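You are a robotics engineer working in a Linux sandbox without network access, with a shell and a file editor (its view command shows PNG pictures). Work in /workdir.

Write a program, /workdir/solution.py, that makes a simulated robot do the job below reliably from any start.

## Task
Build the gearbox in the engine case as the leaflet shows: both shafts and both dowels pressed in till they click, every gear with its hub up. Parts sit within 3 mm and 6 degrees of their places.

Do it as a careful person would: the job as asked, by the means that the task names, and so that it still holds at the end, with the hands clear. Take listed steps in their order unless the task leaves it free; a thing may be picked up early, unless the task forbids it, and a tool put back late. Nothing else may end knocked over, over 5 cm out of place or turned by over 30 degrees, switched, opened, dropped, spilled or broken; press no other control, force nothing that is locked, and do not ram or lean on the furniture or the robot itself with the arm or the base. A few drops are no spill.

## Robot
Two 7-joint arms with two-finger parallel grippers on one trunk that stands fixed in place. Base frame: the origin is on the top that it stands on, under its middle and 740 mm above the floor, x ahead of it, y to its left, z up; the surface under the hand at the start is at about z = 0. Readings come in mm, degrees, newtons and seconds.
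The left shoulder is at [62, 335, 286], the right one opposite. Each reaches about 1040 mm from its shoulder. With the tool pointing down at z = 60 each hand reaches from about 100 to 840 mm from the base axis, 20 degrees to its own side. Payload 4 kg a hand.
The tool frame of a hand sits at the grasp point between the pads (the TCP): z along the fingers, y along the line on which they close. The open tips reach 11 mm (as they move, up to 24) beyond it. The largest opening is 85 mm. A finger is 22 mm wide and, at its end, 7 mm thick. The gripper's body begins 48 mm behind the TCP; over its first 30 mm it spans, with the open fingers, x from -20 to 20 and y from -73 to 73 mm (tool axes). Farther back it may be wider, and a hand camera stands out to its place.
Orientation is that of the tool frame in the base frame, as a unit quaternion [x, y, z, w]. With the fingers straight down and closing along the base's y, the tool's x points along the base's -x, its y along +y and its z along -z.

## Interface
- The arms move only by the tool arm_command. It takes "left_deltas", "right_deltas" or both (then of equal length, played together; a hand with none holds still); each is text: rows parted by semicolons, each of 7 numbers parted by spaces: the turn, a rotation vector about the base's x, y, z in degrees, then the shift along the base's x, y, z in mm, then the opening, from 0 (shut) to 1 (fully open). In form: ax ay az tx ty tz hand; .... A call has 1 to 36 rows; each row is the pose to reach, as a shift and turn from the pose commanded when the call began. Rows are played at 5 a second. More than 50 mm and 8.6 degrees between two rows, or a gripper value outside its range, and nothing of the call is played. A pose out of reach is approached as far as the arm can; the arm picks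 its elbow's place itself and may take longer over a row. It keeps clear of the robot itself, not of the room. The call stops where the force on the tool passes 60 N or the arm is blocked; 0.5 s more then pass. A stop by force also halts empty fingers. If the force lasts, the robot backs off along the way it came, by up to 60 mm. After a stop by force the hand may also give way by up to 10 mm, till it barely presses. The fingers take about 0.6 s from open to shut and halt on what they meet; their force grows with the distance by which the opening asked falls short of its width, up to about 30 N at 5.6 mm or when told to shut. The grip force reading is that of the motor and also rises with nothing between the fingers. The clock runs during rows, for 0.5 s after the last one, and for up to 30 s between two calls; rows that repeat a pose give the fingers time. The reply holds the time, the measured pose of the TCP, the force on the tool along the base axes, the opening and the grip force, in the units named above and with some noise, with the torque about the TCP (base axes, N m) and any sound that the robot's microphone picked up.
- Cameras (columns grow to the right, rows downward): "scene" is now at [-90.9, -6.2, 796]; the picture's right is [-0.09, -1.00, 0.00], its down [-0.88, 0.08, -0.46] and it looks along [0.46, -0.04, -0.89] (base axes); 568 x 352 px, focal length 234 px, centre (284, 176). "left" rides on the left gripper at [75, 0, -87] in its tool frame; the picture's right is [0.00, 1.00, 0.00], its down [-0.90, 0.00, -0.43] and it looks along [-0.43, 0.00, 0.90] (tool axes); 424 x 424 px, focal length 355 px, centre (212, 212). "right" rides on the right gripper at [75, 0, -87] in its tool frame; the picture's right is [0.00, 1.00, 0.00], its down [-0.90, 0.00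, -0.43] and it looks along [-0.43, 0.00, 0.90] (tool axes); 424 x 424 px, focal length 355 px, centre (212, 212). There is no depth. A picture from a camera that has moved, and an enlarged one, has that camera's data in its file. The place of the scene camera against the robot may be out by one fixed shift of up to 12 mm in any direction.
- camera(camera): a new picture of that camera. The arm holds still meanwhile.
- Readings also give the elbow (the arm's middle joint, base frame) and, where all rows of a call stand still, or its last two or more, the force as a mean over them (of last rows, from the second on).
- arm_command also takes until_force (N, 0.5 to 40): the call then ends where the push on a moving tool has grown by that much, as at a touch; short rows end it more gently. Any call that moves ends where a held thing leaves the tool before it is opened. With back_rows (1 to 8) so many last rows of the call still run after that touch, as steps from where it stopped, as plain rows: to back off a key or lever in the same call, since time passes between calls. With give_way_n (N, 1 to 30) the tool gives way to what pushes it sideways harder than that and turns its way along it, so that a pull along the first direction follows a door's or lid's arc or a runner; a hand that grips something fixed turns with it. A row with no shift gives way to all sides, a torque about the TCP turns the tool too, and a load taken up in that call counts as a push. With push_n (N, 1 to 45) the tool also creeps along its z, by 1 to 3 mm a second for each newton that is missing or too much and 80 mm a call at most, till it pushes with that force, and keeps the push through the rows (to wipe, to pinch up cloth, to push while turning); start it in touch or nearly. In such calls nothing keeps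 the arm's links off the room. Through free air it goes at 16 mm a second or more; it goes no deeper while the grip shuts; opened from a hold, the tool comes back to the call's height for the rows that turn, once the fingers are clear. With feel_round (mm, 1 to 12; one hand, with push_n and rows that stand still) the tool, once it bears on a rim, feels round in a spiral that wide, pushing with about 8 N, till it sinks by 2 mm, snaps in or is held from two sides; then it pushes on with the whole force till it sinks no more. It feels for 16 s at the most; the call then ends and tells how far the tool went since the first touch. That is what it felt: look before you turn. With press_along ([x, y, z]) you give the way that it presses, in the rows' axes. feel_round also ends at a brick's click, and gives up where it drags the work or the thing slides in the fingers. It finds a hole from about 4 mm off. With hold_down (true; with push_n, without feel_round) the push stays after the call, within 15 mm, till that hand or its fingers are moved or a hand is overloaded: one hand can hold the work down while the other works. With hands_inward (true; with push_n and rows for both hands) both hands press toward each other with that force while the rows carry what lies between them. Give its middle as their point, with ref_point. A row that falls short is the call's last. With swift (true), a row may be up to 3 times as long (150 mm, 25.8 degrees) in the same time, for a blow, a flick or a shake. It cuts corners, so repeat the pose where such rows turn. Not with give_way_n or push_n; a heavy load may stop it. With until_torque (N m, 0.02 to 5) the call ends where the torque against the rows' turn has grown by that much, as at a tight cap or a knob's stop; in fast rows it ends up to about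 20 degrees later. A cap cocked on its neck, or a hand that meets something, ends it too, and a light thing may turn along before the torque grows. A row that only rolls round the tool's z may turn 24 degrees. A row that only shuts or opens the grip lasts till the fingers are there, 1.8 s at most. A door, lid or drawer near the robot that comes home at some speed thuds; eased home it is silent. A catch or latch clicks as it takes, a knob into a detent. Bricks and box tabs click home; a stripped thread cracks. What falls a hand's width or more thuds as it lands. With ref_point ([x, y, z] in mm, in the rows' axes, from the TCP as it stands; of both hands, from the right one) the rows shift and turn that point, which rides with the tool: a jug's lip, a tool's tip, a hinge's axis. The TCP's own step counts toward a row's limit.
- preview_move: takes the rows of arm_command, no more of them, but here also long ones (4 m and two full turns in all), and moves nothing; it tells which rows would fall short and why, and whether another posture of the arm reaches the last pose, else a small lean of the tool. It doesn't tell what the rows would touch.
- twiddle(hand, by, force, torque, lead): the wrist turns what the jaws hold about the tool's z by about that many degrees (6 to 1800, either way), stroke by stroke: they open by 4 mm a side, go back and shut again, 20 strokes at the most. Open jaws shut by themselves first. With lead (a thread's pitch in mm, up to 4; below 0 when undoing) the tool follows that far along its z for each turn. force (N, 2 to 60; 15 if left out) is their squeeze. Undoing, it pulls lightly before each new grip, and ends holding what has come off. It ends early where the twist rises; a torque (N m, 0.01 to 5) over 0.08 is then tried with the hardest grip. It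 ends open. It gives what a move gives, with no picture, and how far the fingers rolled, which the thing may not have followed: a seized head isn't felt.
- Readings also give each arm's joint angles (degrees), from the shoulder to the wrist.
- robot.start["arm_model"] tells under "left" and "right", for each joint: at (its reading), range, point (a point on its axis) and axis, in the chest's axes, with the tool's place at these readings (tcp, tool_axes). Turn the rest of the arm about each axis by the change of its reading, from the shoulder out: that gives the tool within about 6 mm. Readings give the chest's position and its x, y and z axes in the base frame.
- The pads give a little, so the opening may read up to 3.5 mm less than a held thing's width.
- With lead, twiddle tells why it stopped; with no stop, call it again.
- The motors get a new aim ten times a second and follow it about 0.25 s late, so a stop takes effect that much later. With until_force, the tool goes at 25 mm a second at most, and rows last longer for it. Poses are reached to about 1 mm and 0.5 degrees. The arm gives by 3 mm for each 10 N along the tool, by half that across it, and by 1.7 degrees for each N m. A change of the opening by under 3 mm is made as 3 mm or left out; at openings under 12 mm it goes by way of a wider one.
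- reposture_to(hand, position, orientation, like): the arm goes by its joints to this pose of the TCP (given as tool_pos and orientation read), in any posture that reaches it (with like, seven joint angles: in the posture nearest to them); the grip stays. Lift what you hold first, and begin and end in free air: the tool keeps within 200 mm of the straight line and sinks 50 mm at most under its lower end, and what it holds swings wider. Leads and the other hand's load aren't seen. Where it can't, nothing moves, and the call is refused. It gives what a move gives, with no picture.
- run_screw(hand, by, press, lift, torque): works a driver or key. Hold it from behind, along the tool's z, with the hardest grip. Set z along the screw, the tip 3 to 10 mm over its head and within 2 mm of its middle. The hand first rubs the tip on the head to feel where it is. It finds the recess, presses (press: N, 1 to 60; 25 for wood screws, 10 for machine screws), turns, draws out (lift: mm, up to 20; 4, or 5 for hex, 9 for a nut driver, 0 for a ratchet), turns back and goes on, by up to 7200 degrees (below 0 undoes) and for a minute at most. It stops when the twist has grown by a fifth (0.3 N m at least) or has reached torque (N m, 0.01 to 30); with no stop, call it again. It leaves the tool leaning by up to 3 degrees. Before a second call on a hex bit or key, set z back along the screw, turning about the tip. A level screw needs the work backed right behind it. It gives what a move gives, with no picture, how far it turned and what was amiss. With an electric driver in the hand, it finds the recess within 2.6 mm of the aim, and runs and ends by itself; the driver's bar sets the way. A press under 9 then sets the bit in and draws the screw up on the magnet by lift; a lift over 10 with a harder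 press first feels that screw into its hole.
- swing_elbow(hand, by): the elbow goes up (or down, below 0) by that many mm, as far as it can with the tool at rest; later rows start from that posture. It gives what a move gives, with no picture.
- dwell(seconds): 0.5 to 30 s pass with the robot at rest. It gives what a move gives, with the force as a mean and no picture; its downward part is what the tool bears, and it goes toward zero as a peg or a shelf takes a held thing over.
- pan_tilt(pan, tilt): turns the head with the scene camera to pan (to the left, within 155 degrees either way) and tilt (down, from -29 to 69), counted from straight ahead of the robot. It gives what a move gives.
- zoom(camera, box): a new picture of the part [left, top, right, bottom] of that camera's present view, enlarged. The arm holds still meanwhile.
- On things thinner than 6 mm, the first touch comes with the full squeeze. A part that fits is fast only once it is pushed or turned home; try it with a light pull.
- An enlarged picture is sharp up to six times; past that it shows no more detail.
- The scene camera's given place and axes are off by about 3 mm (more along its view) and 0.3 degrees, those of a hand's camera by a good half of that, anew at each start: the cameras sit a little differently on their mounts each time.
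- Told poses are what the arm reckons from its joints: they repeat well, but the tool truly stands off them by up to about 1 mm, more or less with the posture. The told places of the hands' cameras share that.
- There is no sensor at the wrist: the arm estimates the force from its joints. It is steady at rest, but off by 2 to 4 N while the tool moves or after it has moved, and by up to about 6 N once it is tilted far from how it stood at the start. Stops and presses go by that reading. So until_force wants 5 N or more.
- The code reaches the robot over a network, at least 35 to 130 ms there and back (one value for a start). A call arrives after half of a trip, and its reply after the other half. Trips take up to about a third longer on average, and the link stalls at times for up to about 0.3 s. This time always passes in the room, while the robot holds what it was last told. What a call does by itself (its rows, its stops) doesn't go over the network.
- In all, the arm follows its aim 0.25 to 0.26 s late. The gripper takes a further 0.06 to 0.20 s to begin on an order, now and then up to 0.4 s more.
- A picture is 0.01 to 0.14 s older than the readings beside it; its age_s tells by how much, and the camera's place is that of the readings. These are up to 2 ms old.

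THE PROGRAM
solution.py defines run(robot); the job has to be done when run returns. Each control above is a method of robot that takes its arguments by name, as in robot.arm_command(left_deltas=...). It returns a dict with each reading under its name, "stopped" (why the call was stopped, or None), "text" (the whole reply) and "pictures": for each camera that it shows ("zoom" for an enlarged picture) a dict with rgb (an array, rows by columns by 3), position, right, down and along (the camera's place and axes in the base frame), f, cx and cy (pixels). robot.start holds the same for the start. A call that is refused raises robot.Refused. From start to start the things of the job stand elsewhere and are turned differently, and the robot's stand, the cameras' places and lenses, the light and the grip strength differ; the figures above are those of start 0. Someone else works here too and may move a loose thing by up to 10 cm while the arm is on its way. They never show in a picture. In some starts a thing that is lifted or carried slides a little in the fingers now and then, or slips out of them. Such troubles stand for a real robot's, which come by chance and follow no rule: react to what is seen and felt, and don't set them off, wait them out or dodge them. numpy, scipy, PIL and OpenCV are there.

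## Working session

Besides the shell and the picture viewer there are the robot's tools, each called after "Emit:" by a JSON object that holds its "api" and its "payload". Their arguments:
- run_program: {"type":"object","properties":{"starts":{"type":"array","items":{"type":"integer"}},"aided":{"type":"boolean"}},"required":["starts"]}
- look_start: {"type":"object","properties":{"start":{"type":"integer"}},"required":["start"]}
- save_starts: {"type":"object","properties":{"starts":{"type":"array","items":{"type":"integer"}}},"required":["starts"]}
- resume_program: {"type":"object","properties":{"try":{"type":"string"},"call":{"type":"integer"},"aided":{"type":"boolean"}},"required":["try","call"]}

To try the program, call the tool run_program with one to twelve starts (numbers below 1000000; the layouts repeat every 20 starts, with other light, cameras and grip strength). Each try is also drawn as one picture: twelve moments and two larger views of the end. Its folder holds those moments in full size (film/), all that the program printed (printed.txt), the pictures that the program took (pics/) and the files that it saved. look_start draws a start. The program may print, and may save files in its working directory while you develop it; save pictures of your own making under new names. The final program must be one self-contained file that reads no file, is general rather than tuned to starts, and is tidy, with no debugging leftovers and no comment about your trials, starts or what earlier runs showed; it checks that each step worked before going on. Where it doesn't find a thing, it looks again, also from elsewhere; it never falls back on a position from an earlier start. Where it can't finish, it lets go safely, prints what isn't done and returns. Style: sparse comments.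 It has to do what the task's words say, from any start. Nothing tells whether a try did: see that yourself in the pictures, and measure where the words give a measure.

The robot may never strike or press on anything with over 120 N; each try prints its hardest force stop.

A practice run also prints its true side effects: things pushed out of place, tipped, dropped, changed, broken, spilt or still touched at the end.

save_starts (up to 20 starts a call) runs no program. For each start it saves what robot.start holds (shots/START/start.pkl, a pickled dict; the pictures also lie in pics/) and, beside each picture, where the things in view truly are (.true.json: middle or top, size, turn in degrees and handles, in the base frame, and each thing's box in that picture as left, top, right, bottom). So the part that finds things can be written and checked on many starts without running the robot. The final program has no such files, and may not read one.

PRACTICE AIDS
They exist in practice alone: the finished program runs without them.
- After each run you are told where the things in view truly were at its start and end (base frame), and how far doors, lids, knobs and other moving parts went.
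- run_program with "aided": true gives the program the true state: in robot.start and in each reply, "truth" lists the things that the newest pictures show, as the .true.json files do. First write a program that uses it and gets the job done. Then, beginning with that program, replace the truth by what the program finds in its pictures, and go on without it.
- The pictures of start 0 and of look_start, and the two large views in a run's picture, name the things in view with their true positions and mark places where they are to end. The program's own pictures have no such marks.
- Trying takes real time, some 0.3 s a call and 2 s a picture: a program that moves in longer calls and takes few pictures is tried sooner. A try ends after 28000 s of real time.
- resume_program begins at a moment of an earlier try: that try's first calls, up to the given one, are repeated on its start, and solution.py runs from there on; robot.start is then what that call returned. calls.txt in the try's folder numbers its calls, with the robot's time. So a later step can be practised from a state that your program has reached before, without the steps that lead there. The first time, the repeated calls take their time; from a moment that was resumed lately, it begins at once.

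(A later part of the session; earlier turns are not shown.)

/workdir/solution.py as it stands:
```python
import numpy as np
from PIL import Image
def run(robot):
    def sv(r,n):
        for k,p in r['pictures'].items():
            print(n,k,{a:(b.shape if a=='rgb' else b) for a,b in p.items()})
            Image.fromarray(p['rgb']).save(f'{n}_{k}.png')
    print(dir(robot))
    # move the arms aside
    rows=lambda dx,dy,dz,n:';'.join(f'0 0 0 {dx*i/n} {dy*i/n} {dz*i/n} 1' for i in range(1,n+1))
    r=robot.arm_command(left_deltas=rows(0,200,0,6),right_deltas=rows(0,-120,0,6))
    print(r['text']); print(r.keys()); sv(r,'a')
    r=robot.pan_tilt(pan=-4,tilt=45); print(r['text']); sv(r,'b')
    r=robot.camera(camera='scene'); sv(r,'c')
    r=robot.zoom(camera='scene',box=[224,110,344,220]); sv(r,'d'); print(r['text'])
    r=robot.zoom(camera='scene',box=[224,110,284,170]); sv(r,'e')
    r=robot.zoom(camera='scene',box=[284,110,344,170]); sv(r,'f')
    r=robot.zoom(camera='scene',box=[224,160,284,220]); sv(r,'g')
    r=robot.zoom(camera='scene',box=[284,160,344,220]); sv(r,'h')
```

```bash
cd /workdir; ls -R runs/003_start0; head -60 runs/003_start0/printed.txt; python3 -c "
import json,pickle
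for s in range(20):
    seen={}
    for c in ['scene','left','right']:
        for t in json.load(open(f'shots/{s}/pics/000_{c}.true.json'))['things']:
            seen[(t['name'],tuple(t.get('centre',[])))]=t
    d=pickle.load(open(f'shots/{s}/start.pkl','rb'))
    print('==',s,d['left_tool_pos'],d['right_tool_pos'],d['head pan, tilt'],d['left_joint angles'],d['right_joint angles'], d['pictures']['scene']['f'],d['pictures']['left']['f'],d['pictures']['right']['f'])
    for k,t in sorted(seen.items()):
        print('   %-22s'%t['name'],[int(v) for v in t.get('centre',[])],'y',t.get('yaw'),'t',t.get('tilt'))
" > layouts.txt; grep -v -e leaflet -e 'parts board' layouts.txt | sed 's/  */ /g; s/\.0//g' | awk '/^==/{print ""; print; next}{printf "%s;",$0}'
```

```text
runs/003_start0:
c_scene.png
calls.txt
d_zoom.png
e_zoom.png
f_zoom.png
film
film.png
g_zoom.png
h_zoom.png
pics
printed.txt
solution.py

runs/003_start0/film:
00_0s.png
01_0s.png
02_0s.png
03_3s.png
04_3s.png
05_3s.png
06_3s.png
07_3s.png
08_3s.png
09_4s.png
10_4s.png
11_4s.png

runs/003_start0/pics:
000_left.json
000_left.png
000_right.json
000_right.png
000_scene.json
000_scene.png
003_scene.json
003_scene.png
004_zoom.json
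004_zoom.png
005_zoom.json
005_zoom.png
006_zoom.json
006_zoom.png
007_zoom.json
007_zoom.png
008_zoom.json
008_zoom.png
['Refused', '__class__', '__delattr__', '__dict__', '__dir__', '__doc__', '__eq__', '__firstlineno__', '__format__', '__ge__', '__getattr__', '__getattribute__', '__getstate__', '__gt__', '__hash__', '__init__', '__init_subclass__', '__le__', '__lt__', '__module__', '__ne__', '__new__', '__reduce__', '__reduce_ex__', '__repr__', '__setattr__', '__sizeof__', '__static_attributes__', '__str__', '__subclasshook__', '__weakref__', '_answer', '_n', 'start']
time_s: 1.9
left_tool_pos: [362.4, 301.4, 353.3]
left_orientation: [0.001, 1.0, -0.001, 0.001]
left_ft_force: [0.2, -0.8, -0.4]
left_torque: [0.06, -0.12, 0.37]
left_width: 85.3
left_finger_force: 0.2
left_joint angles: [-3.4, -0.9, -8.3, 98.9, -0.2, 81.8, 175.2]
left_elbow: [51.9, 335.0, 706.8]
right_tool_pos: [376.2, -383.5, 308.0]
right_orientation: [-0.001, 1.0, 0.002, 0.001]
right_ft_force: [-0.7, 2.5, 0.4]
right_torque: [-0.4, -0.09, -0.01]
right_width: 85.3
right_finger_force: 0.2
right_joint angles: [105.4, -42.1, 68.9, 105.3, 38.7, 91.9, 138.9]
right_elbow: [143.1, -594.8, 602.0]
left joints allow a turn about the tool's z of: [0.0, -350.0]
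right joints allow a turn about the tool's z of: [360.0, -60.0]
chest position: [0.2, -0.0, 285.7]
chest axes: [[1.0, 0.0, 0.0], [0.0, 1.0, 0.0], [0.0, 0.0, 1.0]]
head pan, tilt: [-5.1, 62.4]
dict_keys(['stopped', 'text', 'time_s', 'left_tool_pos', 'left_orientation', 'left_ft_force', 'left_torque', 'left_width', 'left_finger_force', 'left_joint angles', 'left_elbow', 'right_tool_pos', 'right_orientation', 'right_ft_force', 'right_torque', 'right_width', 'right_finger_force', 'right_joint angles', 'right_elbow', "left joints allow a turn about the tool's z of", "right joints allow a turn about the tool's z of", 'chest position', 'chest axes', 'head pan, tilt', 'truth', 'pictures'])
time_s: 3.2
left_tool_pos: [362.6, 301.0, 353.2]
left_orientation: [0.0, 1.0, 0.0, 0.001]
left_ft_force: [0.3, -0.7, -0.5]
left_torque: [0.04, -0.12, 0.36]
left_width: 85.3
left_finger_force: 0.0
left_joint angles: [-3.3, -0.8, -8.4, 98.9, -0.1, 81.9, 175.0]
left_elbow: [53.2, 334.9, 706.9]
right_tool_pos: [376.1, -383.1, 308.0]
right_orientation: [-0.001, 1.0, 0.001, 0.0]
right_ft_force: [-0.7, 2.3, 0.4]
right_torque: [-0.38, -0.09, -0.01]
right_width: 85.3
right_finger_force: 0.0
right_joint angles: [105.5, -42.0, 69.0, 105.3, 38.7, 91.9, 138.8]
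right_elbow: [143.0, -593.9, 603.1]
chest position: [0.2, -0.0, 285.7]
chest axes: [[1.0, 0.0, 0.0], [0.0, 1.0, 0.0], [0.0, 0.0, 1.0]]
head pan, tilt: [-4.1, 44.9]
c scene {'position': array([-70.4,  -6.4, 820.5]), 'right': array([-0.0711, -0.9975,  0.    ]), 'down': array([-0.7044,  0.0502, -0.708 ]), 'along': array([ 0.7062, -0.0504, -0.7062]), 'f': 233.9, 'cx': 284.0, 'cy': 176.0, 'age_s': 0.037, 'rgb': (352, 568, 3)}
d zoom {'position': array([-70.4,  -6.4, 820.5]), 'right': array([-0.0711, -0.9975,  0.    ]), 'down': array([-0.7044,  0.0502, -0.708 ]), 'along': array([ 0.7062, -0.0504, -0.7062]), 'f': 748.4, 'cx': 284.0, 'cy': 211.2, 'age_s': 0.046, 'rgb': (352, 568, 3)}
3.20 times; it has an f, cx and cy of its own
e zoom {'position': array([-70.4,  -6.4, 820.5]), 'right': array([-0.0711, -0.9975,  0.    ]), 'down': array([-0.7044,  0.0502, -0.708 ]), 'along': array([ 0.7062, -0.0504, -0.7062]), 'f': 1372.0, 'cx': 460.0, 'cy': 387.2, 'age_s': 0.052, 'rgb': (352, 568, 3)}
f zoom {'position': array([-70.4,  -6.4, 820.5]), 'right': array([-0.0711, -0.9975,  0.    ]), 'down': array([-0.7044,  0.0502, -0.708 ]), 'along': array([ 0.7062, -0.0504, -0.7062]), 'f': 1372.0, 'cx': 108.0, 'cy': 387.2, 'age_s': 0.034, 'rgb': (352, 568, 3)}
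g zoom {'position': array([-70.4,  -6.4, 820.5]), 'right': array([-0.0711, -0.9975,  0.    ]), 'down': array([-0.7044,  0.0502, -0.708 ]), 'along': array([ 0.7062, -0.0504, -0.7062]), 'f': 1372.0, 'cx': 460.0, 'cy': 93.9, 'age_s': 0.04, 'rgb': (352, 568, 3)}
h zoom {'position': array([-70.4,  -6.4, 820.5]), 'right': array([-0.0711, -0.9975,  0.    ]), 'down': array([-0.7044,  0.0502, -0.708 ]), 'along': array([ 0.7062, -0.0504, -0.7062]), 'f': 1372.0, 'cx': 108.0, 'cy': 93.9, 'age_s': 0.026, 'rgb': (352, 568, 3)}

== 0 [362.9, 101.7, 353.2] [376.6, -263, 308.1] [-5.1, 62.4] [18, 10.5, -23.1, 87.3, 4.1, 83, 138.8] [122.3, -33.2, 75.8, 104.9, 32.2, 85, 127.8] 233.9 354.9 354.9
 black main shaft [440, -230, 71] y -90 t 0; bronze bush [297, -425, 6] y 160 t 180; hollow dowel [420, -115, 17] y -4 t 90; hollow dowel [500, 59, 5] y 135 t 90; large black gear [200, -289, 14] y -86 t 18; large silver gear [341, 234, 20] y -17 t 0; largest silver gear [201, 300, 15] y 144 t 15; left engine case [321, -40, 27] y -90 t 0; middle black gear [275, -330, 20] y -90 t 0; silver countershaft [440, -290, 71] y -90 t 0; small black gear [457, -138, 20] y -168 t 0; small silver gear [441, 57, 20] y 95 t 0; smallest silver gear [233, 156, 20] y 115 t 0;
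== 1 [359.3, 111.6, 359.3] [399.4, -227.4, 300.6] [-5.7, 61.4] [17, 9.1, -22.5, 87.7, 3.4, 83.8, 140.3] [-37.6, 20, -72.2, 98.3, 19.7, 76.1, 141.5] 211.8 354.9 354.9
 black main shaft [440, -230, 71] y -90 t 0; hollow dowel [424, -31, 18] y -73 t 84; hollow dowel [461, -137, 17] y 101 t 90; large black gear [180, -84, 8] y 13 t 0; large silver gear [427, 305, 20] y 36 t 0; largest silver gear [223, 175, 20] y -73 t 0; left engine case [321, -40, 27] y -90 t 0; middle black gear [185, -326, 8] y -21 t 0; silver countershaft [440, -290, 71] y -90 t 0; small black gear [384, -223, 20] y -66 t 0; small silver gear [475, 84, 20] y -78 t 0; smallest silver gear [269, 288, 20] y -101 t 0;
== 2 [477.5, 259.1, 259.2] [352.3, -130.7, 364] [21.2, 68.8] [-11.5, 21, -29.2, 92.7, 10.8, 69.1, 160] [9.8, 7.1, -27.9, 89.3, 3.3, 84.5, 142.3] 264.6 354.9 354.9
 black main shaft [440, -130, 71] y -90 t 0; bronze bush [476, -248, 18] y -88 t 0; hollow dowel [411, 203, 17] y 169 t 90; large black gear [180, -62, 8] y -147 t 0; large silver gear [296, 426, 15] y -55 t 18; largest silver gear [237, 308, 20] y 127 t 0; left engine case [321, 60, 27] y -90 t 0; middle black gear [196, -278, 8] y -45 t 0; orange shop t-shirt [407, 633, 44] y None t None; silver countershaft [440, -190, 71] y -90 t 0; small black gear [475, 150, 20] y 147 t 0; small silver gear [457, 35, 20] y 3 t 0; smallest silver gear [197, 181, 8] y 133 t 0;
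== 3 [457.1, 44.7, 234] [457.1, -295, 261.7] [4.9, 68.8] [24.6, 29.1, -17.3, 83, 8.9, 69.2, 137.1] [-44.1, 41.8, -86.9, 96.2, 42.2, 83.3, 132] 271.4 354.9 354.9
 black main shaft [390, -230, 71] y -90 t 0; bronze bush [271, -373, 18] y 36 t 0; hollow dowel [364, 109, 17] y -90 t 90; hollow dowel [429, -157, 17] y -159 t 90; large black gear [150, -121, 14] y -84 t 18; large silver gear [405, 318, 17] y 160 t 23; largest silver gear [127, 121, 8] y 13 t 0; left engine case [271, -40, 27] y -90 t 0; middle black gear [205, -357, 20] y -38 t 0; silver countershaft [390, -290, 71] y -90 t 0; small black gear [248, -228, 20] y -175 t 0; small silver gear [313, 138, 20] y -112 t 0; smallest silver gear [149, 266, 8] y 57 t 0;
== 4 [368.9, 75.5, 331.4] [454.3, -298, 263.2] [2.5, 62.6] [24.7, 13.6, -18.9, 87.2, 4.5, 80, 136] [-44.9, 41.8, -87.7, 96.5, 42.1, 83.6, 132.3] 272.5 354.9 354.9
 black main shaft [440, -230, 71] y -90 t 0; bronze bush [204, -418, 6] y 160 t 0; hollow dowel [310, 118, 17] y 146 t 90; hollow dowel [501, 177, 5] y 177 t 90; large black gear [199, -107, 14] y -139 t 17; large silver gear [430, 296, 20] y -16 t 0; largest silver gear [235, 286, 20] y -122 t 0; left engine case [321, -40, 27] y -90 t 0; middle black gear [183, -326, 8] y 73 t 0; silver countershaft [440, -290, 71] y -90 t 0; small black gear [449, 34, 20] y 32 t 0; small silver gear [469, 101, 20] y 113 t 0; smallest silver gear [191, 185, 8] y -30 t 0;
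== 5 [456.2, 55, 234.1] [441.5, -316.9, 271.4] [-8.3, 64.6] [21.3, 28.8, -21, 84.3, 10.7, 69, 136.2] [-127.5, -48.1, -76.9, 98, -46.7, 94.2, -127.8] 292.9 354.9 354.9
 black main shaft [390, -180, 71] y -90 t 0; hollow dowel [373, 134, 18] y 75 t 96; large black gear [150, -91, 14] y 67 t 18; large silver gear [394, 325, 20] y 13 t 0; largest silver gear [144, 133, 14] y -160 t 13; left engine case [271, 10, 27] y -90 t 0; middle black gear [162, -321, 16] y 68 t 32; silver countershaft [390, -240, 71] y -90 t 0; small black gear [306, -141, 20] y -180 t 0; small silver gear [390, -100, 20] y -51 t 0; smallest silver gear [159, 214, 15] y 48 t 26;
== 6 [478.9, 257.3, 233.8] [437.3, -142, 234] [10.6, 64.6] [-29.5, 32.5, -61.3, 94.9, 30, 70.8, 141.7] [-0.2, 23.9, -37.6, 95.9, 15.7, 65.6, 138.4] 283.3 354.9 354.9
 black main shaft [390, -130, 71] y -90 t 0; bronze bush [351, -172, 18] y 95 t 0; hollow dowel [392, 229, 17] y -38 t 90; hollow dowel [422, -162, 17] y 177 t 90; large black gear [121, -70, 8] y 12 t 0; large silver gear [200, 437, 8] y -54 t 0; largest silver gear [175, 319, 20] y 154 t 0; left engine case [271, 60, 27] y -90 t 0; middle black gear [194, -245, 20] y 138 t 0; orange shop t-shirt [358, 633, 44] y None t None; silver countershaft [390, -190, 71] y -90 t 0; small black gear [440, 88, 15] y 49 t 36; small silver gear [423, 176, 20] y 103 t 0; smallest silver gear [134, 196, 8] y 145 t 0;
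== 7 [374.5, -39.2, 234.1] [304, -344.8, 295.6] [0.7, 66.1] [47.5, 27.4, -3, 84.3, 1.5, 68.3, 129.2] [-100.6, -29.7, -60, 114.2, -25.6, 82.7, -132.3] 211 354.9 354.9
 black main shaft [390, -280, 71] y -90 t 0; bronze bush [378, -438, 18] y 7 t 0; hollow dowel [255, -270, 17] y 105 t 90; hollow dowel [427, -55, 17] y 134 t 90; large black gear [153, -131, 15] y 56 t 19; large silver gear [341, 222, 20] y 113 t 0; largest silver gear [133, 68, 8] y 101 t 0; left engine case [271, -90, 27] y -90 t 0; middle black gear [175, -357, 20] y 16 t 0; silver countershaft [390, -340, 71] y -90 t 0; small black gear [414, -190, 20] y -126 t 0; small silver gear [378, 114, 20] y -121 t 0; smallest silver gear [202, 193, 20] y 81 t 0;
== 8 [566.6, 398.4, 234.1] [451.3, -88.5, 234.1] [12.1, 68.8] [22.6, 38.1, 55, 80, -31.2, 77.8, -146.9] [14, 26.6, -26.4, 88.9, 12.6, 67.4, 137.1] 260.4 354.9 354.9
 black main shaft [390, -130, 71] y -90 t 0; bronze bush [272, -248, 18] y -113 t 0; large black gear [310, -174, 20] y -51 t 0; large silver gear [422, 381, 20] y 166 t 0; largest silver gear [126, 190, 8] y 3 t 0; left engine case [271, 60, 27] y -90 t 0; middle black gear [207, -198, 20] y 61 t 0; orange shop t-shirt [358, 633, 44] y None t None; silver countershaft [390, -190, 71] y -90 t 0; small black gear [418, 128, 20] y 112 t 0; small silver gear [356, 265, 20] y -143 t 0; smallest silver gear [219, 396, 20] y 159 t 0;
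== 9 [536.1, 92.7, 234.7] [333.4, -173.6, 364.7] [-7.8, 61.7] [14.6, 35.3, -21.4, 73.3, 12.8, 73.7, 144] [23.6, 0.6, -6, 95.3, 0, 84.3, 150.9] 285 354.9 354.9
 black main shaft [440, -230, 71] y -90 t 0; bronze bush [452, -379, 18] y 115 t 0; hollow dowel [479, -125, 17] y -140 t 90; large black gear [184, -36, 8] y 155 t 0; large silver gear [369, 290, 20] y 35 t 0; largest silver gear [199, 174, 15] y -164 t 14; left engine case [321, -40, 27] y -90 t 0; middle black gear [199, -371, 8] y -20 t 0; silver countershaft [440, -290, 71] y -90 t 0; small black gear [328, -264, 20] y 144 t 0; small silver gear [449, 67, 20] y 7 t 0; smallest silver gear [209, 294, 15] y 32 t 26;
== 10 [369, 399.8, 359.5] [458.6, -35.2, 256.9] [16.9, 63.7] [93.7, -29.3, 71.7, 97.8, 27.8, 91.8, 156.6] [29.4, 28.3, -11.3, 79.1, 5.6, 73.1, 139] 219.6 354.9 354.9
 black main shaft [440, -80, 71] y -90 t 0; bronze bush [298, -233, 18] y 85 t 0; hollow dowel [416, 24, 19] y -85 t 78; hollow dowel [507, 175, 5] y -47 t 90; large black gear [197, 84, 8] y 83 t 0; large silver gear [367, 342, 20] y 32 t 0; largest silver gear [194, 416, 14] y -166 t 13; left engine case [321, 110, 27] y -90 t 0; middle black gear [177, -195, 8] y -22 t 0; orange shop t-shirt [408, 683, 44] y None t None; silver countershaft [440, -140, 71] y -90 t 0; small black gear [366, -44, 20] y 77 t 0; small silver gear [467, 8, 20] y 98 t 0; smallest silver gear [183, 323, 8] y -14 t 0;
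== 11 [438.4, 138.6, 233.9] [336.3, -168.6, 314.9] [-2.2, 64.6] [-0.1, 24.4, -38.2, 95.4, 16.3, 65.9, 137.6] [2.9, 3.3, -28.7, 102.1, 1.7, 74.9, 148] 290.1 354.9 354.9
 black main shaft [390, -230, 71] y -90 t 0; bronze bush [439, -320, 12] y -21 t 38; hollow dowel [382, -190, 17] y -30 t 90; large black gear [148, 12, 14] y -152 t 16; large silver gear [418, 202, 20] y -14 t 0; largest silver gear [153, 183, 16] y -11 t 16; left engine case [271, -40, 27] y -90 t 0; middle black gear [153, -327, 14] y -57 t 21; orange shop t-shirt [357, 533, 44] y None t None; silver countershaft [390, -290, 71] y -90 t 0; small black gear [429, -122, 20] y 14 t 0; small silver gear [295, 157, 20] y -172 t 0; smallest silver gear [192, 294, 20] y -18 t 0;
== 12 [362.3, 100.8, 364.2] [477.5, -259.7, 257.3] [-3.9, 62.9] [17.3, 10.5, -24.3, 85.4, 4.3, 85.1, 138.5] [-34.1, 36, -72.1, 92.3, 34.7, 77.7, 137] 232.7 354.9 354.9
 black main shaft [440, -230, 71] y -90 t 0; bronze bush [416, -370, 18] y 85 t 0; hollow dowel [503, 22, 5] y -165 t 90; large black gear [177, -78, 8] y 119 t 0; large silver gear [346, 331, 15] y 118 t 15; largest silver gear [170, 128, 8] y -23 t 0; left engine case [321, -40, 27] y -90 t 0; middle black gear [268, -300, 20] y -122 t 0; silver countershaft [440, -290, 71] y -90 t 0; small black gear [490, -194, 15] y -40 t 35; small silver gear [486, 175, 18] y 176 t 30; smallest silver gear [207, 262, 15] y -177 t 24;
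== 13 [366.2, 87.7, 335.6] [386.5, -250.5, 355.8] [-6.9, 61.3] [24.8, 11.9, -16.9, 88.3, 3.5, 80.2, 138.1] [8.1, 3.4, -5.8, 94, 0.4, 82.5, 166] 260.9 354.9 354.9
 black main shaft [440, -230, 71] y -90 t 0; bronze bush [297, -424, 6] y 25 t 0; hollow dowel [404, 117, 17] y 135 t 90; hollow dowel [468, 119, 17] y 177 t 90; large black gear [174, -119, 8] y 80 t 0; large silver gear [432, 219, 20] y 101 t 0; largest silver gear [230, 222, 20] y 82 t 0; left engine case [321, -40, 27] y -90 t 0; middle black gear [211, -322, 16] y -54 t 30; silver countershaft [440, -290, 71] y -90 t 0; small black gear [473, -137, 20] y -142 t 0; small silver gear [434, 62, 21] y 167 t 3; smallest silver gear [237, 294, 20] y 159 t 0;
== 14 [362.8, 100.2, 364.1] [379.1, -260.1, 279.4] [-6.9, 59.1] [20.3, 10.2, -20.6, 85.4, 3.6, 85, 139.2] [124.8, -34.7, 78.9, 108.6, 34.4, 80.8, 125.7] 220.8 354.9 354.9
 black main shaft [440, -230, 71] y -90 t 0; bronze bush [301, -431, 6] y 45 t 0; hollow dowel [439, 49, 17] y 139 t 90; hollow dowel [498, -192, 5] y 151 t 90; large black gear [238, -202, 20] y -124 t 0; large silver gear [308, 282, 20] y 82 t 0; largest silver gear [198, 143, 15] y -63 t 14; left engine case [321, -40, 27] y -90 t 0; middle black gear [176, -304, 8] y -49 t 0; silver countershaft [440, -290, 71] y -90 t 0; small black gear [479, -144, 20] y -23 t 0; small silver gear [456, 118, 20] y 33 t 0; smallest silver gear [203, 254, 14] y 128 t 21;
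== 15 [354, 128, 364.2] [441.1, -130, 261.2] [13.8, 61.9] [9.7, 7.5, -28.6, 88.9, 3.7, 84.4, 141.5] [2, 23.2, -36.7, 91.1, 14.5, 70.5, 138.6] 241.9 354.9 354.9
 black main shaft [440, -130, 71] y -90 t 0; bronze bush [394, -201, 18] y -164 t 0; hollow dowel [341, 201, 18] y -1 t 85; hollow dowel [489, 16, 5] y -162 t 90; large black gear [205, -13, 15] y 164 t 20; large silver gear [371, 417, 18] y 98 t 23; largest silver gear [246, 279, 20] y -178 t 0; left engine case [321, 60, 27] y -90 t 0; middle black gear [256, -263, 20] y -176 t 0; silver countershaft [440, -190, 71] y -90 t 0; small black gear [472, -74, 20] y -35 t 0; small silver gear [487, 148, 17] y 16 t 28; smallest silver gear [204, 186, 14] y 57 t 21;
== 16 [411.8, 203.4, 292.7] [352.6, -128.4, 364] [3.5, 60] [-8.8, 13.1, -35.2, 97, 7.9, 72.3, 151.9] [18.4, 6.7, -18.1, 89.2, 1.9, 84.5, 143.3] 228.4 354.9 354.9
 black main shaft [440, -130, 71] y -90 t 0; bronze bush [401, -267, 18] y -117 t 0; hollow dowel [431, 169, 17] y 168 t 90; hollow dowel [477, -167, 17] y -112 t 90; large black gear [190, 36, 8] y -127 t 0; large silver gear [422, 424, 16] y 99 t 19; largest silver gear [213, 366, 18] y -88 t 21; left engine case [321, 60, 27] y -90 t 0; middle black gear [244, -270, 20] y 43 t 0; silver countershaft [440, -190, 71] y -90 t 0; small black gear [454, -16, 20] y 44 t 0; small silver gear [444, 275, 20] y 70 t 0; smallest silver gear [188, 186, 8] y -170 t 0;
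== 17 [379.4, 260.2, 324.6] [367.9, -79.1, 354.6] [1.8, 61.9] [123.9, -34.2, 74.2, 102, 32.8, 88.8, 126.4] [28.3, 12.2, -13.7, 84.3, 2.9, 83.8, 138.1] 250.3 354.9 354.9
 black main shaft [440, -130, 71] y -90 t 0; bronze bush [360, -254, 18] y 88 t 0; hollow dowel [392, -166, 17] y -10 t 90; hollow dowel [468, -52, 17] y 104 t 90; large black gear [202, -105, 14] y 71 t 19; large silver gear [449, 409, 20] y 75 t 0; largest silver gear [196, 332, 15] y -67 t 13; left engine case [321, 60, 27] y -90 t 0; middle black gear [245, -266, 20] y -80 t 0; silver countershaft [440, -190, 71] y -90 t 0; small black gear [387, -125, 20] y -11 t 0; small silver gear [447, 172, 20] y -84 t 0; smallest silver gear [242, 217, 20] y 98 t 0;
== 18 [375.7, 7.8, 233.5] [355.6, -291.2, 283.3] [-6, 64.7] [40.6, 23.4, -6.9, 91.2, 3.1, 65.6, 131.9] [113.6, -33, 73, 112.1, 31.9, 80.4, 130.5] 273.6 354.9 354.9
 black main shaft [390, -230, 71] y -90 t 0; bronze bush [354, -417, 6] y 80 t 0; hollow dowel [438, 58, 5] y -164 t 90; hollow dowel [454, 161, 5] y 63 t 90; large black gear [146, -215, 8] y -166 t 0; large silver gear [294, 284, 20] y 123 t 0; largest silver gear [133, 94, 8] y 89 t 0; left engine case [271, -40, 27] y -90 t 0; middle black gear [213, -361, 20] y -105 t 0; silver countershaft [390, -290, 71] y -90 t 0; small black gear [336, -205, 20] y -117 t 0; small silver gear [389, 42, 20] y -95 t 0; smallest silver gear [226, 195, 20] y -138 t 0;
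== 19 [445.2, 114.3, 234.1] [303.3, -222.5, 308.5] [11.4, 60.9] [11.4, 24.2, -25.5, 92.4, 11.1, 65.9, 140.5] [72.9, -8.5, 43.1, 112.1, 6.1, 74.3, 148.2] 217 354.9 354.9
 black main shaft [390, -230, 71] y -90 t 0; bronze bush [418, -365, 18] y 115 t 0; hollow dowel [407, -164, 17] y 49 t 90; hollow dowel [444, 122, 5] y -107 t 90; large black gear [134, -133, 8] y 170 t 0; large silver gear [253, 274, 20] y 116 t 0; largest silver gear [208, 175, 20] y -15 t 0; left engine case [271, -40, 27] y -90 t 0; middle black gear [191, -313, 20] y -18 t 0; silver countershaft [390, -290, 71] y -90 t 0; small black gear [446, -137, 8] y 51 t 0; small silver gear [354, 164, 20] y 73 t 0; smallest silver gear [142, 252, 8] y 105 t 0;
```

View /workdir/runs/003_start0/film.png

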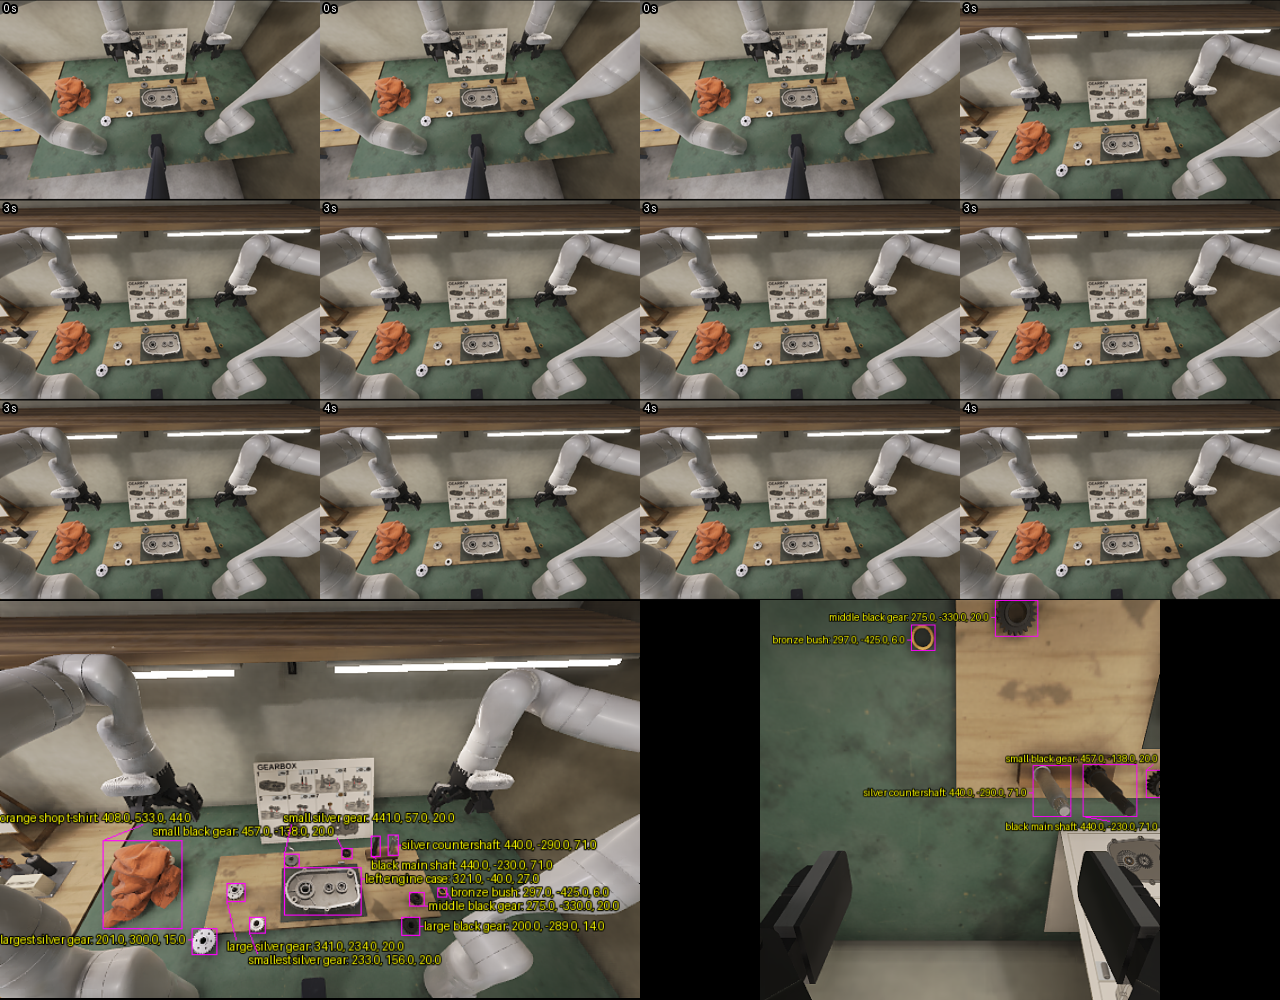

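```bash
cd /workdir/runs/003_start0; python3 -c "
from PIL import Image
im=Image.new('RGB',(1136,704))
for n,p in zip('efgh',[(0,0),(568,0),(0,352),(568,352)]): im.paste(Image.open(n+'_zoom.png'),p)
im.save('/tmp/m.png')"
```

```text
(no output)
```

View /tmp/m.png

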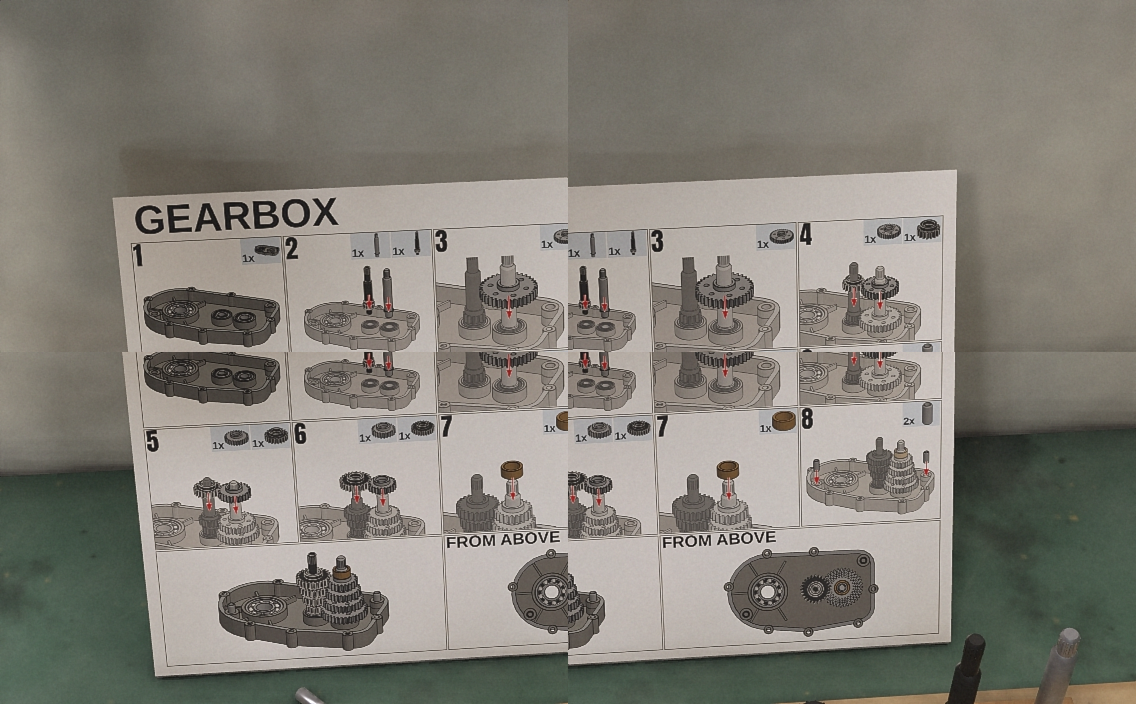

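```bash
mkdir -p /workdir/dev; cd /workdir; cat > dev/base.py <<'E'
import numpy as np, pickle
from PIL import Image
from scipy.spatial.transform import Rotation as Rot
DOWN=Rot.from_quat([0,1,0,0])
def Rz(a): return Rot.from_euler('z',a,degrees=True)
def Ry(a): return Rot.from_euler('y',a,degrees=True)
def Rx(a): return Rot.from_euler('x',a,degrees=True)
class H:
    def __init__(s,robot):
        s.r=robot; s.last=robot.start
        s.p={h:np.array(s.last[h+'_tool_pos'],float) for h in('left','right')}
        s.R={h:Rot.from_quat(s.last[h+'_orientation']) for h in('left','right')}
        s.g={h:1.0 for h in s.p}
    def go(s,h,p=None,R=None,g=None,step=40,hold=1,**k):
        p=s.p[h] if p is None else np.array(p,float); R=s.R[h] if R is None else R; g=s.g[h] if g is None else g
        rv=(R*s.R[h].inv()).as_rotvec(degrees=True); d=p-s.p[h]
        n=int(max(1,np.ceil(np.linalg.norm(d)/step),np.ceil(np.linalg.norm(rv)/8)))
        rows=[np.r_[rv*i/n,d*i/n,g] for i in range(1,n+1)]; rows+=[rows[-1]]*hold
        r=s.r.arm_command(**{h+'_deltas':';'.join(' '.join('%.3f'%v for v in w) for w in rows)},**k)
        s.last=r; s.g[h]=g
        if r['stopped']:
            print('STOP',r['stopped']); s.p[h]=np.array(r[h+'_tool_pos']); s.R[h]=Rot.from_quat(r[h+'_orientation'])
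        else: s.p[h]=p; s.R[h]=R
        print(h,np.round(p,1),'->',r[h+'_tool_pos'],r[h+'_orientation'],'F',r[h+'_ft_force'],'w',r[h+'_width'],r[h+'_finger_force'],r[h+'_joint angles'])
        return r
    def pic(s,c,name,box=None):
        r=s.r.camera(camera=c) if box is None else s.r.zoom(camera=c,box=[float(v) for v in box])
        p=list(r['pictures'].values())[0]
        Image.fromarray(p['rgb']).save(name+'.png'); pickle.dump((p,r.get('truth')),open(name+'.pkl','wb'))
        return p
def proj(p,X):
    d=np.array(X,float)-p['position']; z=d@p['along']
    return np.array([p['cx']+p['f']*(d@p['right'])/z,p['cy']+p['f']*(d@p['down'])/z])
E
cat dev/base.py > solution.py; cat >> solution.py <<'E'
def run(robot):
    h=H(robot)
    def zoomat(c,name,X,half):
        R=h.R[c]; pos=h.p[c]+R.apply([75,0,-87])
        p=dict(position=pos,right=R.apply([0,1,0]),down=R.apply([-.9015,0,-.4327]),along=R.apply([-.4327,0,.9015]),f=355,cx=212,cy=212)
        u=proj(p,X); u=np.clip(u,half,424-half)
        return h.pic(c,name,[u[0]-half,u[1]-half,u[0]+half,u[1]+half])
    h.go('right',[376,-383,308])
    h.go('left',[450,-40,300],Ry(-25)*DOWN)
    h.pic('left','leaf')
    for i in range(3):
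        for j in range(2):
            h.pic('left',f'leaf{i}{j}',[20+i*125,80+j*125,20+i*125+135,80+j*125+135])
    h.go('left',[321+75,-40,200],Ry(20)*DOWN)
    h.pic('left','case')
    zoomat('left','case1',[321,-80,27],60)
    zoomat('left','case2',[321,40,27],80)
    for n,X in [('large',[341,234,20]),('smallest',[233,156,20]),('largest',[201,300,15]),('small',[441,57,20]),('dow',[500,59,5])]:
        h.go('left',[X[0],X[1],110],DOWN)
        zoomat('left',n,X,75)
    h.go('left',[300,250,300])
    for n,X in [('bush',[297,-425,6]),('mb',[275,-330,20]),('lb',[200,-289,14]),('sb',[457,-138,20])]:
        h.go('right',[X[0],X[1],200],DOWN)
        h.go('right',[X[0],X[1],110],DOWN)
        zoomat('right',n,X,60)
        h.go('right',[X[0],X[1],200],DOWN)
    h.go('right',[340,-260,200],DOWN)
    h.go('right',[340,-260,150],Ry(-35)*DOWN)
    h.pic('right','shafts')
    zoomat('right','shafts1',[440,-260,71],110)
E
```

```text
(no output)
```

Emit:
{"api": "run_program", "payload": {"starts": [0], "aided": true}}

```text
start 0: the program ran to its end; ended at 45 s after 44 calls; force stops 0; side effects: none; picture: runs/004_start0/film.png
truly, at the start (base frame, mm): largest silver gear middle [201.0, 300.0, 15.0], turned 144.0 degrees; small black gear middle [457.0, -138.0, 20.0], turned -168.0 degrees; large silver gear middle [341.0, 234.0, 20.0], turned -17.0 degrees; middle black gear middle [275.0, -330.0, 20.0], turned -90.0 degrees; small silver gear middle [441.0, 57.0, 20.0], turned 95.0 degrees; large black gear middle [200.0, -289.0, 14.0], turned -86.0 degrees; smallest silver gear middle [233.0, 156.0, 20.0], turned 115.0 degrees; bronze bush middle [297.0, -425.0, 6.0], turned 160.0 degrees; black main shaft middle [440.0, -230.0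, 71.0], turned -90.0 degrees; silver countershaft middle [440.0, -290.0, 71.0], turned -90.0 degrees; hollow dowel middle [500.0, 59.0, 5.0], turned 135.0 degrees; hollow dowel middle [420.0, -115.0, 17.0], turned -4.0 degrees; left engine case middle [321.0, -40.0, 27.0], turned -90.0 degrees; gearbox parts board middle [350.0, -40.0, 15.0], turned -90.0 degrees; gearbox leaflet middle [625.0, -40.0, 133.0], turned -90.0 degrees
truly, at the end (base frame, mm): largest silver gear middle [201.0, 300.0, 15.0], turned 144.0 degrees; small black gear middle [457.0, -138.0, 20.0], turned -168.0 degrees; large silver gear middle [341.0, 234.0, 20.0], turned -17.0 degrees; middle black gear middle [275.0, -330.0, 20.0], turned -90.0 degrees; small silver gear middle [441.0, 57.0, 20.0], turned 95.0 degrees; large black gear middle [200.0, -289.0, 14.0], turned -86.0 degrees; smallest silver gear middle [233.0, 156.0, 20.0], turned 115.0 degrees; bronze bush middle [297.0, -425.0, 6.0], turned 160.0 degrees; black main shaft middle [440.0, -230.0, 71.0], turned -90.0 degrees; silver countershaft middle [440.0, -290.0, 71.0], turned -90.0 degrees; hollow dowel middle [500.0, 59.0, 5.0], turned 135.0 degrees; hollow dowel middle [420.0, -115.0, 17.0], turned -4.0 degrees; left engine case middle [321.0, -40.0, 27.0], turned -90.0 degrees; gearbox parts board middle [350.0, -40.0, 15.0], turned -90.0 degrees; gearbox leaflet middle [625.0, -40.0, 133.0], turned -90.0 degrees
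0.7, -0.1] w 85.3 0.0 [21.4, 47.5, -37.1, 82.7, 30.9, 60.3, 115.0]
left [500.  59. 110.] -> [518.8, -23.5, 109.8] [0.0, 1.0, 0.001, 0.0] F [0.2, -0.8, -0.7] w 85.3 0.1 [19.8, 52.2, -36.6, 72.0, 31.3, 65.6, 121.5]
left [300. 250. 300.] -> [318.0, 167.2, 299.9] [0.0, 1.0, 0.001, 0.002] F [-0.7, -0.8, -0.9] w 85.3 0.0 [-18.0, 3.2, -52.1, 106.0, 2.9, 71.9, 145.1]
right [ 297. -425.  200.] -> [296.6, -425.1, 200.2] [-0.001, 1.0, 0.001, 0.001] F [2.0, 2.9, 2.3] w 85.3 0.0 [92.4, -50.9, 67.1, 128.9, 46.4, 80.6, 134.2]
right [ 297. -425.  110.] -> [296.7, -424.8, 110.1] [-0.001, 1.0, 0.001, 0.0] F [1.0, 3.0, 2.0] w 85.3 0.0 [99.7, -56.7, 83.0, 138.4, 62.0, 69.9, 124.9]
right [ 297. -425.  200.] -> [296.7, -425.2, 199.8] [-0.001, 1.0, 0.0, 0.001] F [-0.2, 1.3, 0.1] w 85.3 0.0 [92.3, -50.5, 67.4, 128.9, 46.3, 80.3, 134.5]
right [ 275. -330.  200.] -> [274.5, -330.2, 199.8] [-0.001, 1.0, 0.0, 0.0] F [0.4, 2.5, -0.3] w 85.3 0.0 [102.6, -40.1, 64.6, 134.3, 38.2, 70.3, 120.9]
right [ 275. -330.  110.] -> [274.7, -330.3, 110.0] [0.0, 1.0, 0.0, 0.0] F [0.7, 2.5, -0.3] w 85.3 0.0 [116.4, -41.0, 89.2, 144.8, 56.0, 52.2, 110.4]
right [ 275. -330.  200.] -> [274.7, -329.9, 199.8] [0.0, 1.0, 0.001, 0.001] F [-0.2, 2.4, 0.4] w 85.3 0.0 [101.7, -39.1, 64.9, 134.3, 37.6, 69.4, 122.2]
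right [ 200. -289.  200.] -> [199.4, -289.4, 200.1] [0.0, 1.0, 0.0, 0.0] F [2.1, 1.4, 1.4] w 85.3 0.1 [59.3, -19.8, 30.3, 141.5, 11.8, 56.3, 142.9]
right [ 200. -289.  110.] -> [199.9, -288.7, 173.3] [-0.001, 1.0, 0.0, -0.001] F [0.0, 1.6, 1.3] w 85.3 0.0 [35.4, -12.3, 15.5, 145.0, 4.5, 47.0, 156.8]
right [ 200. -289.  200.] -> [199.5, -289.0, 264.0] [-0.001, 1.0, 0.001, 0.001] F [2.1, 1.8, 0.4] w 85.3 0.1 [35.9, -22.2, 12.2, 130.9, 4.8, 70.8, 153.9]
right [ 457. -138.  200.] -> [457.2, -137.5, 263.4] [-0.001, 1.0, 0.001, -0.001] F [-0.9, 3.0, 0.1] w 85.3 0.2 [35.1, 20.3, 13.3, 90.0, -4.9, 70.2, 159.1]
right [ 457. -138.  110.] -> [456.9, -138.6, 174.1] [0.0, 1.0, 0.001, 0.0] F [1.8, 1.7, 0.6] w 85.3 0.1 [34.8, 25.9, 13.1, 99.7, -7.0, 55.2, 161.1]
right [ 457. -138.  200.] -> [456.8, -138.3, 263.9] [-0.001, 1.0, 0.001, 0.0] F [0.7, 2.1, -0.5] w 85.3 0.2 [34.4, 20.1, 12.4, 90.2, -4.6, 70.1, 158.9]
right [ 340. -260.  200.] -> [339.5, -259.6, 263.7] [0.0, 1.0, 0.001, 0.001] F [1.2, 2.7, 1.4] w 85.3 0.1 [27.8, 0.0, 14.1, 115.1, -0.2, 64.8, 166.5]
right [ 340. -260.  150.] -> [340.0, -259.6, 218.9] [0.003, 0.963, -0.001, 0.271] F [-0.1, 2.7, 0.3] w 85.3 0.0 [10.6, -12.9, -15.2, 145.0, 28.7, 21.4, 129.0]
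```

```bash
cd /workdir/runs/004_start0; head -12 printed.txt; cat > /workdir/dev/mont.py <<'E'
import sys
from PIL import Image, ImageDraw
def mont(fs,cols,out='/tmp/m.png',scale=1.0,label=True):
    ims=[Image.open(f).convert('RGB') for f in fs]
    w=int(max(i.width for i in ims)*scale); h=int(max(i.height for i in ims)*scale)
    M=Image.new('RGB',(w*cols,h*((len(ims)+cols-1)//cols)))
    for k,(i,f) in enumerate(zip(ims,fs)):
        i=i.resize((int(i.width*scale),int(i.height*scale)),Image.LANCZOS)
        if label: ImageDraw.Draw(i).text((3,3),f.split('/')[-1][:-4],fill=(255,255,0))
        M.paste(i,(k%cols*w,k//cols*h))
    M.save(out)
if __name__=='__main__':
    mont(sys.argv[4:],int(sys.argv[2]),sys.argv[1],float(sys.argv[3]))
E
python3 /workdir/dev/mont.py /tmp/m.png 3 1 leaf.png leaf00.png leaf10.png leaf20.png leaf01.png leaf11.png leaf21.png case.png case1.png;  python3 /workdir/dev/mont.py /tmp/m2.png 4 0.8 case2.png large.png smallest.png largest.png small.png dow.png bush.png mb.png lb.png sb.png shafts.png shafts1.png
```

```text
right [ 376. -383.  308.] -> [375.4, -382.9, 308.0] [-0.001, 1.0, 0.001, 0.001] F [0.4, 3.9, -1.4] w 85.3 0.0 [105.4, -42.0, 68.8, 105.4, 38.6, 91.9, 138.8]
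left [450. -40. 300.] -> [449.4, -40.3, 300.0] [0.003, 0.976, 0.001, 0.217] F [-3.2, 0.0, -0.1] w 85.3 0.0 [40.3, 23.0, -21.5, 86.2, 33.7, 62.9, 107.8]
left [396. -40. 200.] -> [396.5, -40.6, 199.8] [0.0, 0.985, 0.002, -0.174] F [1.5, -0.5, 0.1] w 85.3 0.0 [25.3, 45.8, -30.6, 67.0, 6.3, 85.0, 128.5]
left [341. 234. 110.] -> [341.1, 233.7, 110.4] [0.001, 1.0, 0.001, -0.003] F [-0.7, -0.9, 0.5] w 85.3 0.1 [-3.2, 20.7, -27.3, 128.9, 16.8, 34.0, 143.3]
left [233. 156. 110.] -> [232.8, 156.3, 109.9] [0.001, 1.0, 0.001, 0.002] F [-1.3, 0.6, -0.3] w 85.3 0.0 [21.0, 15.5, -28.6, 137.7, 15.4, 29.5, 117.8]
left [201. 300. 110.] -> [219.6, 217.4, 109.7] [0.0, 1.0, 0.0, 0.001] F [0.0, -0.1, -0.2] w 85.3 0.0 [-6.6, 13.1, -47.8, 145.1, 21.4, 27.7, 120.4]
left [441.  57. 110.] -> [459.7, -26.1, 110.2] [0.0, 1.0, 0.001, 0.0] F [-0.4, -0.7, -0.1] w 85.3 0.0 [21.4, 47.5, -37.1, 82.7, 30.9, 60.3, 115.0]
left [500.  59. 110.] -> [518.8, -23.5, 109.8] [0.0, 1.0, 0.001, 0.0] F [0.2, -0.8, -0.7] w 85.3 0.1 [19.8, 52.2, -36.6, 72.0, 31.3, 65.6, 121.5]
left [300. 250. 300.] -> [318.0, 167.2, 299.9] [0.0, 1.0, 0.001, 0.002] F [-0.7, -0.8, -0.9] w 85.3 0.0 [-18.0, 3.2, -52.1, 106.0, 2.9, 71.9, 145.1]
right [ 297. -425.  200.] -> [296.6, -425.1, 200.2] [-0.001, 1.0, 0.001, 0.001] F [2.0, 2.9, 2.3] w 85.3 0.0 [92.4, -50.9, 67.1, 128.9, 46.4, 80.6, 134.2]
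right [ 297. -425.  110.] -> [296.7, -424.8, 110.1] [-0.001, 1.0, 0.001, 0.0] F [1.0, 3.0, 2.0] w 85.3 0.0 [99.7, -56.7, 83.0, 138.4, 62.0, 69.9, 124.9]
right [ 297. -425.  200.] -> [296.7, -425.2, 199.8] [-0.001, 1.0, 0.0, 0.001] F [-0.2, 1.3, 0.1] w 85.3 0.0 [92.3, -50.5, 67.4, 128.9, 46.3, 80.3, 134.5]
```

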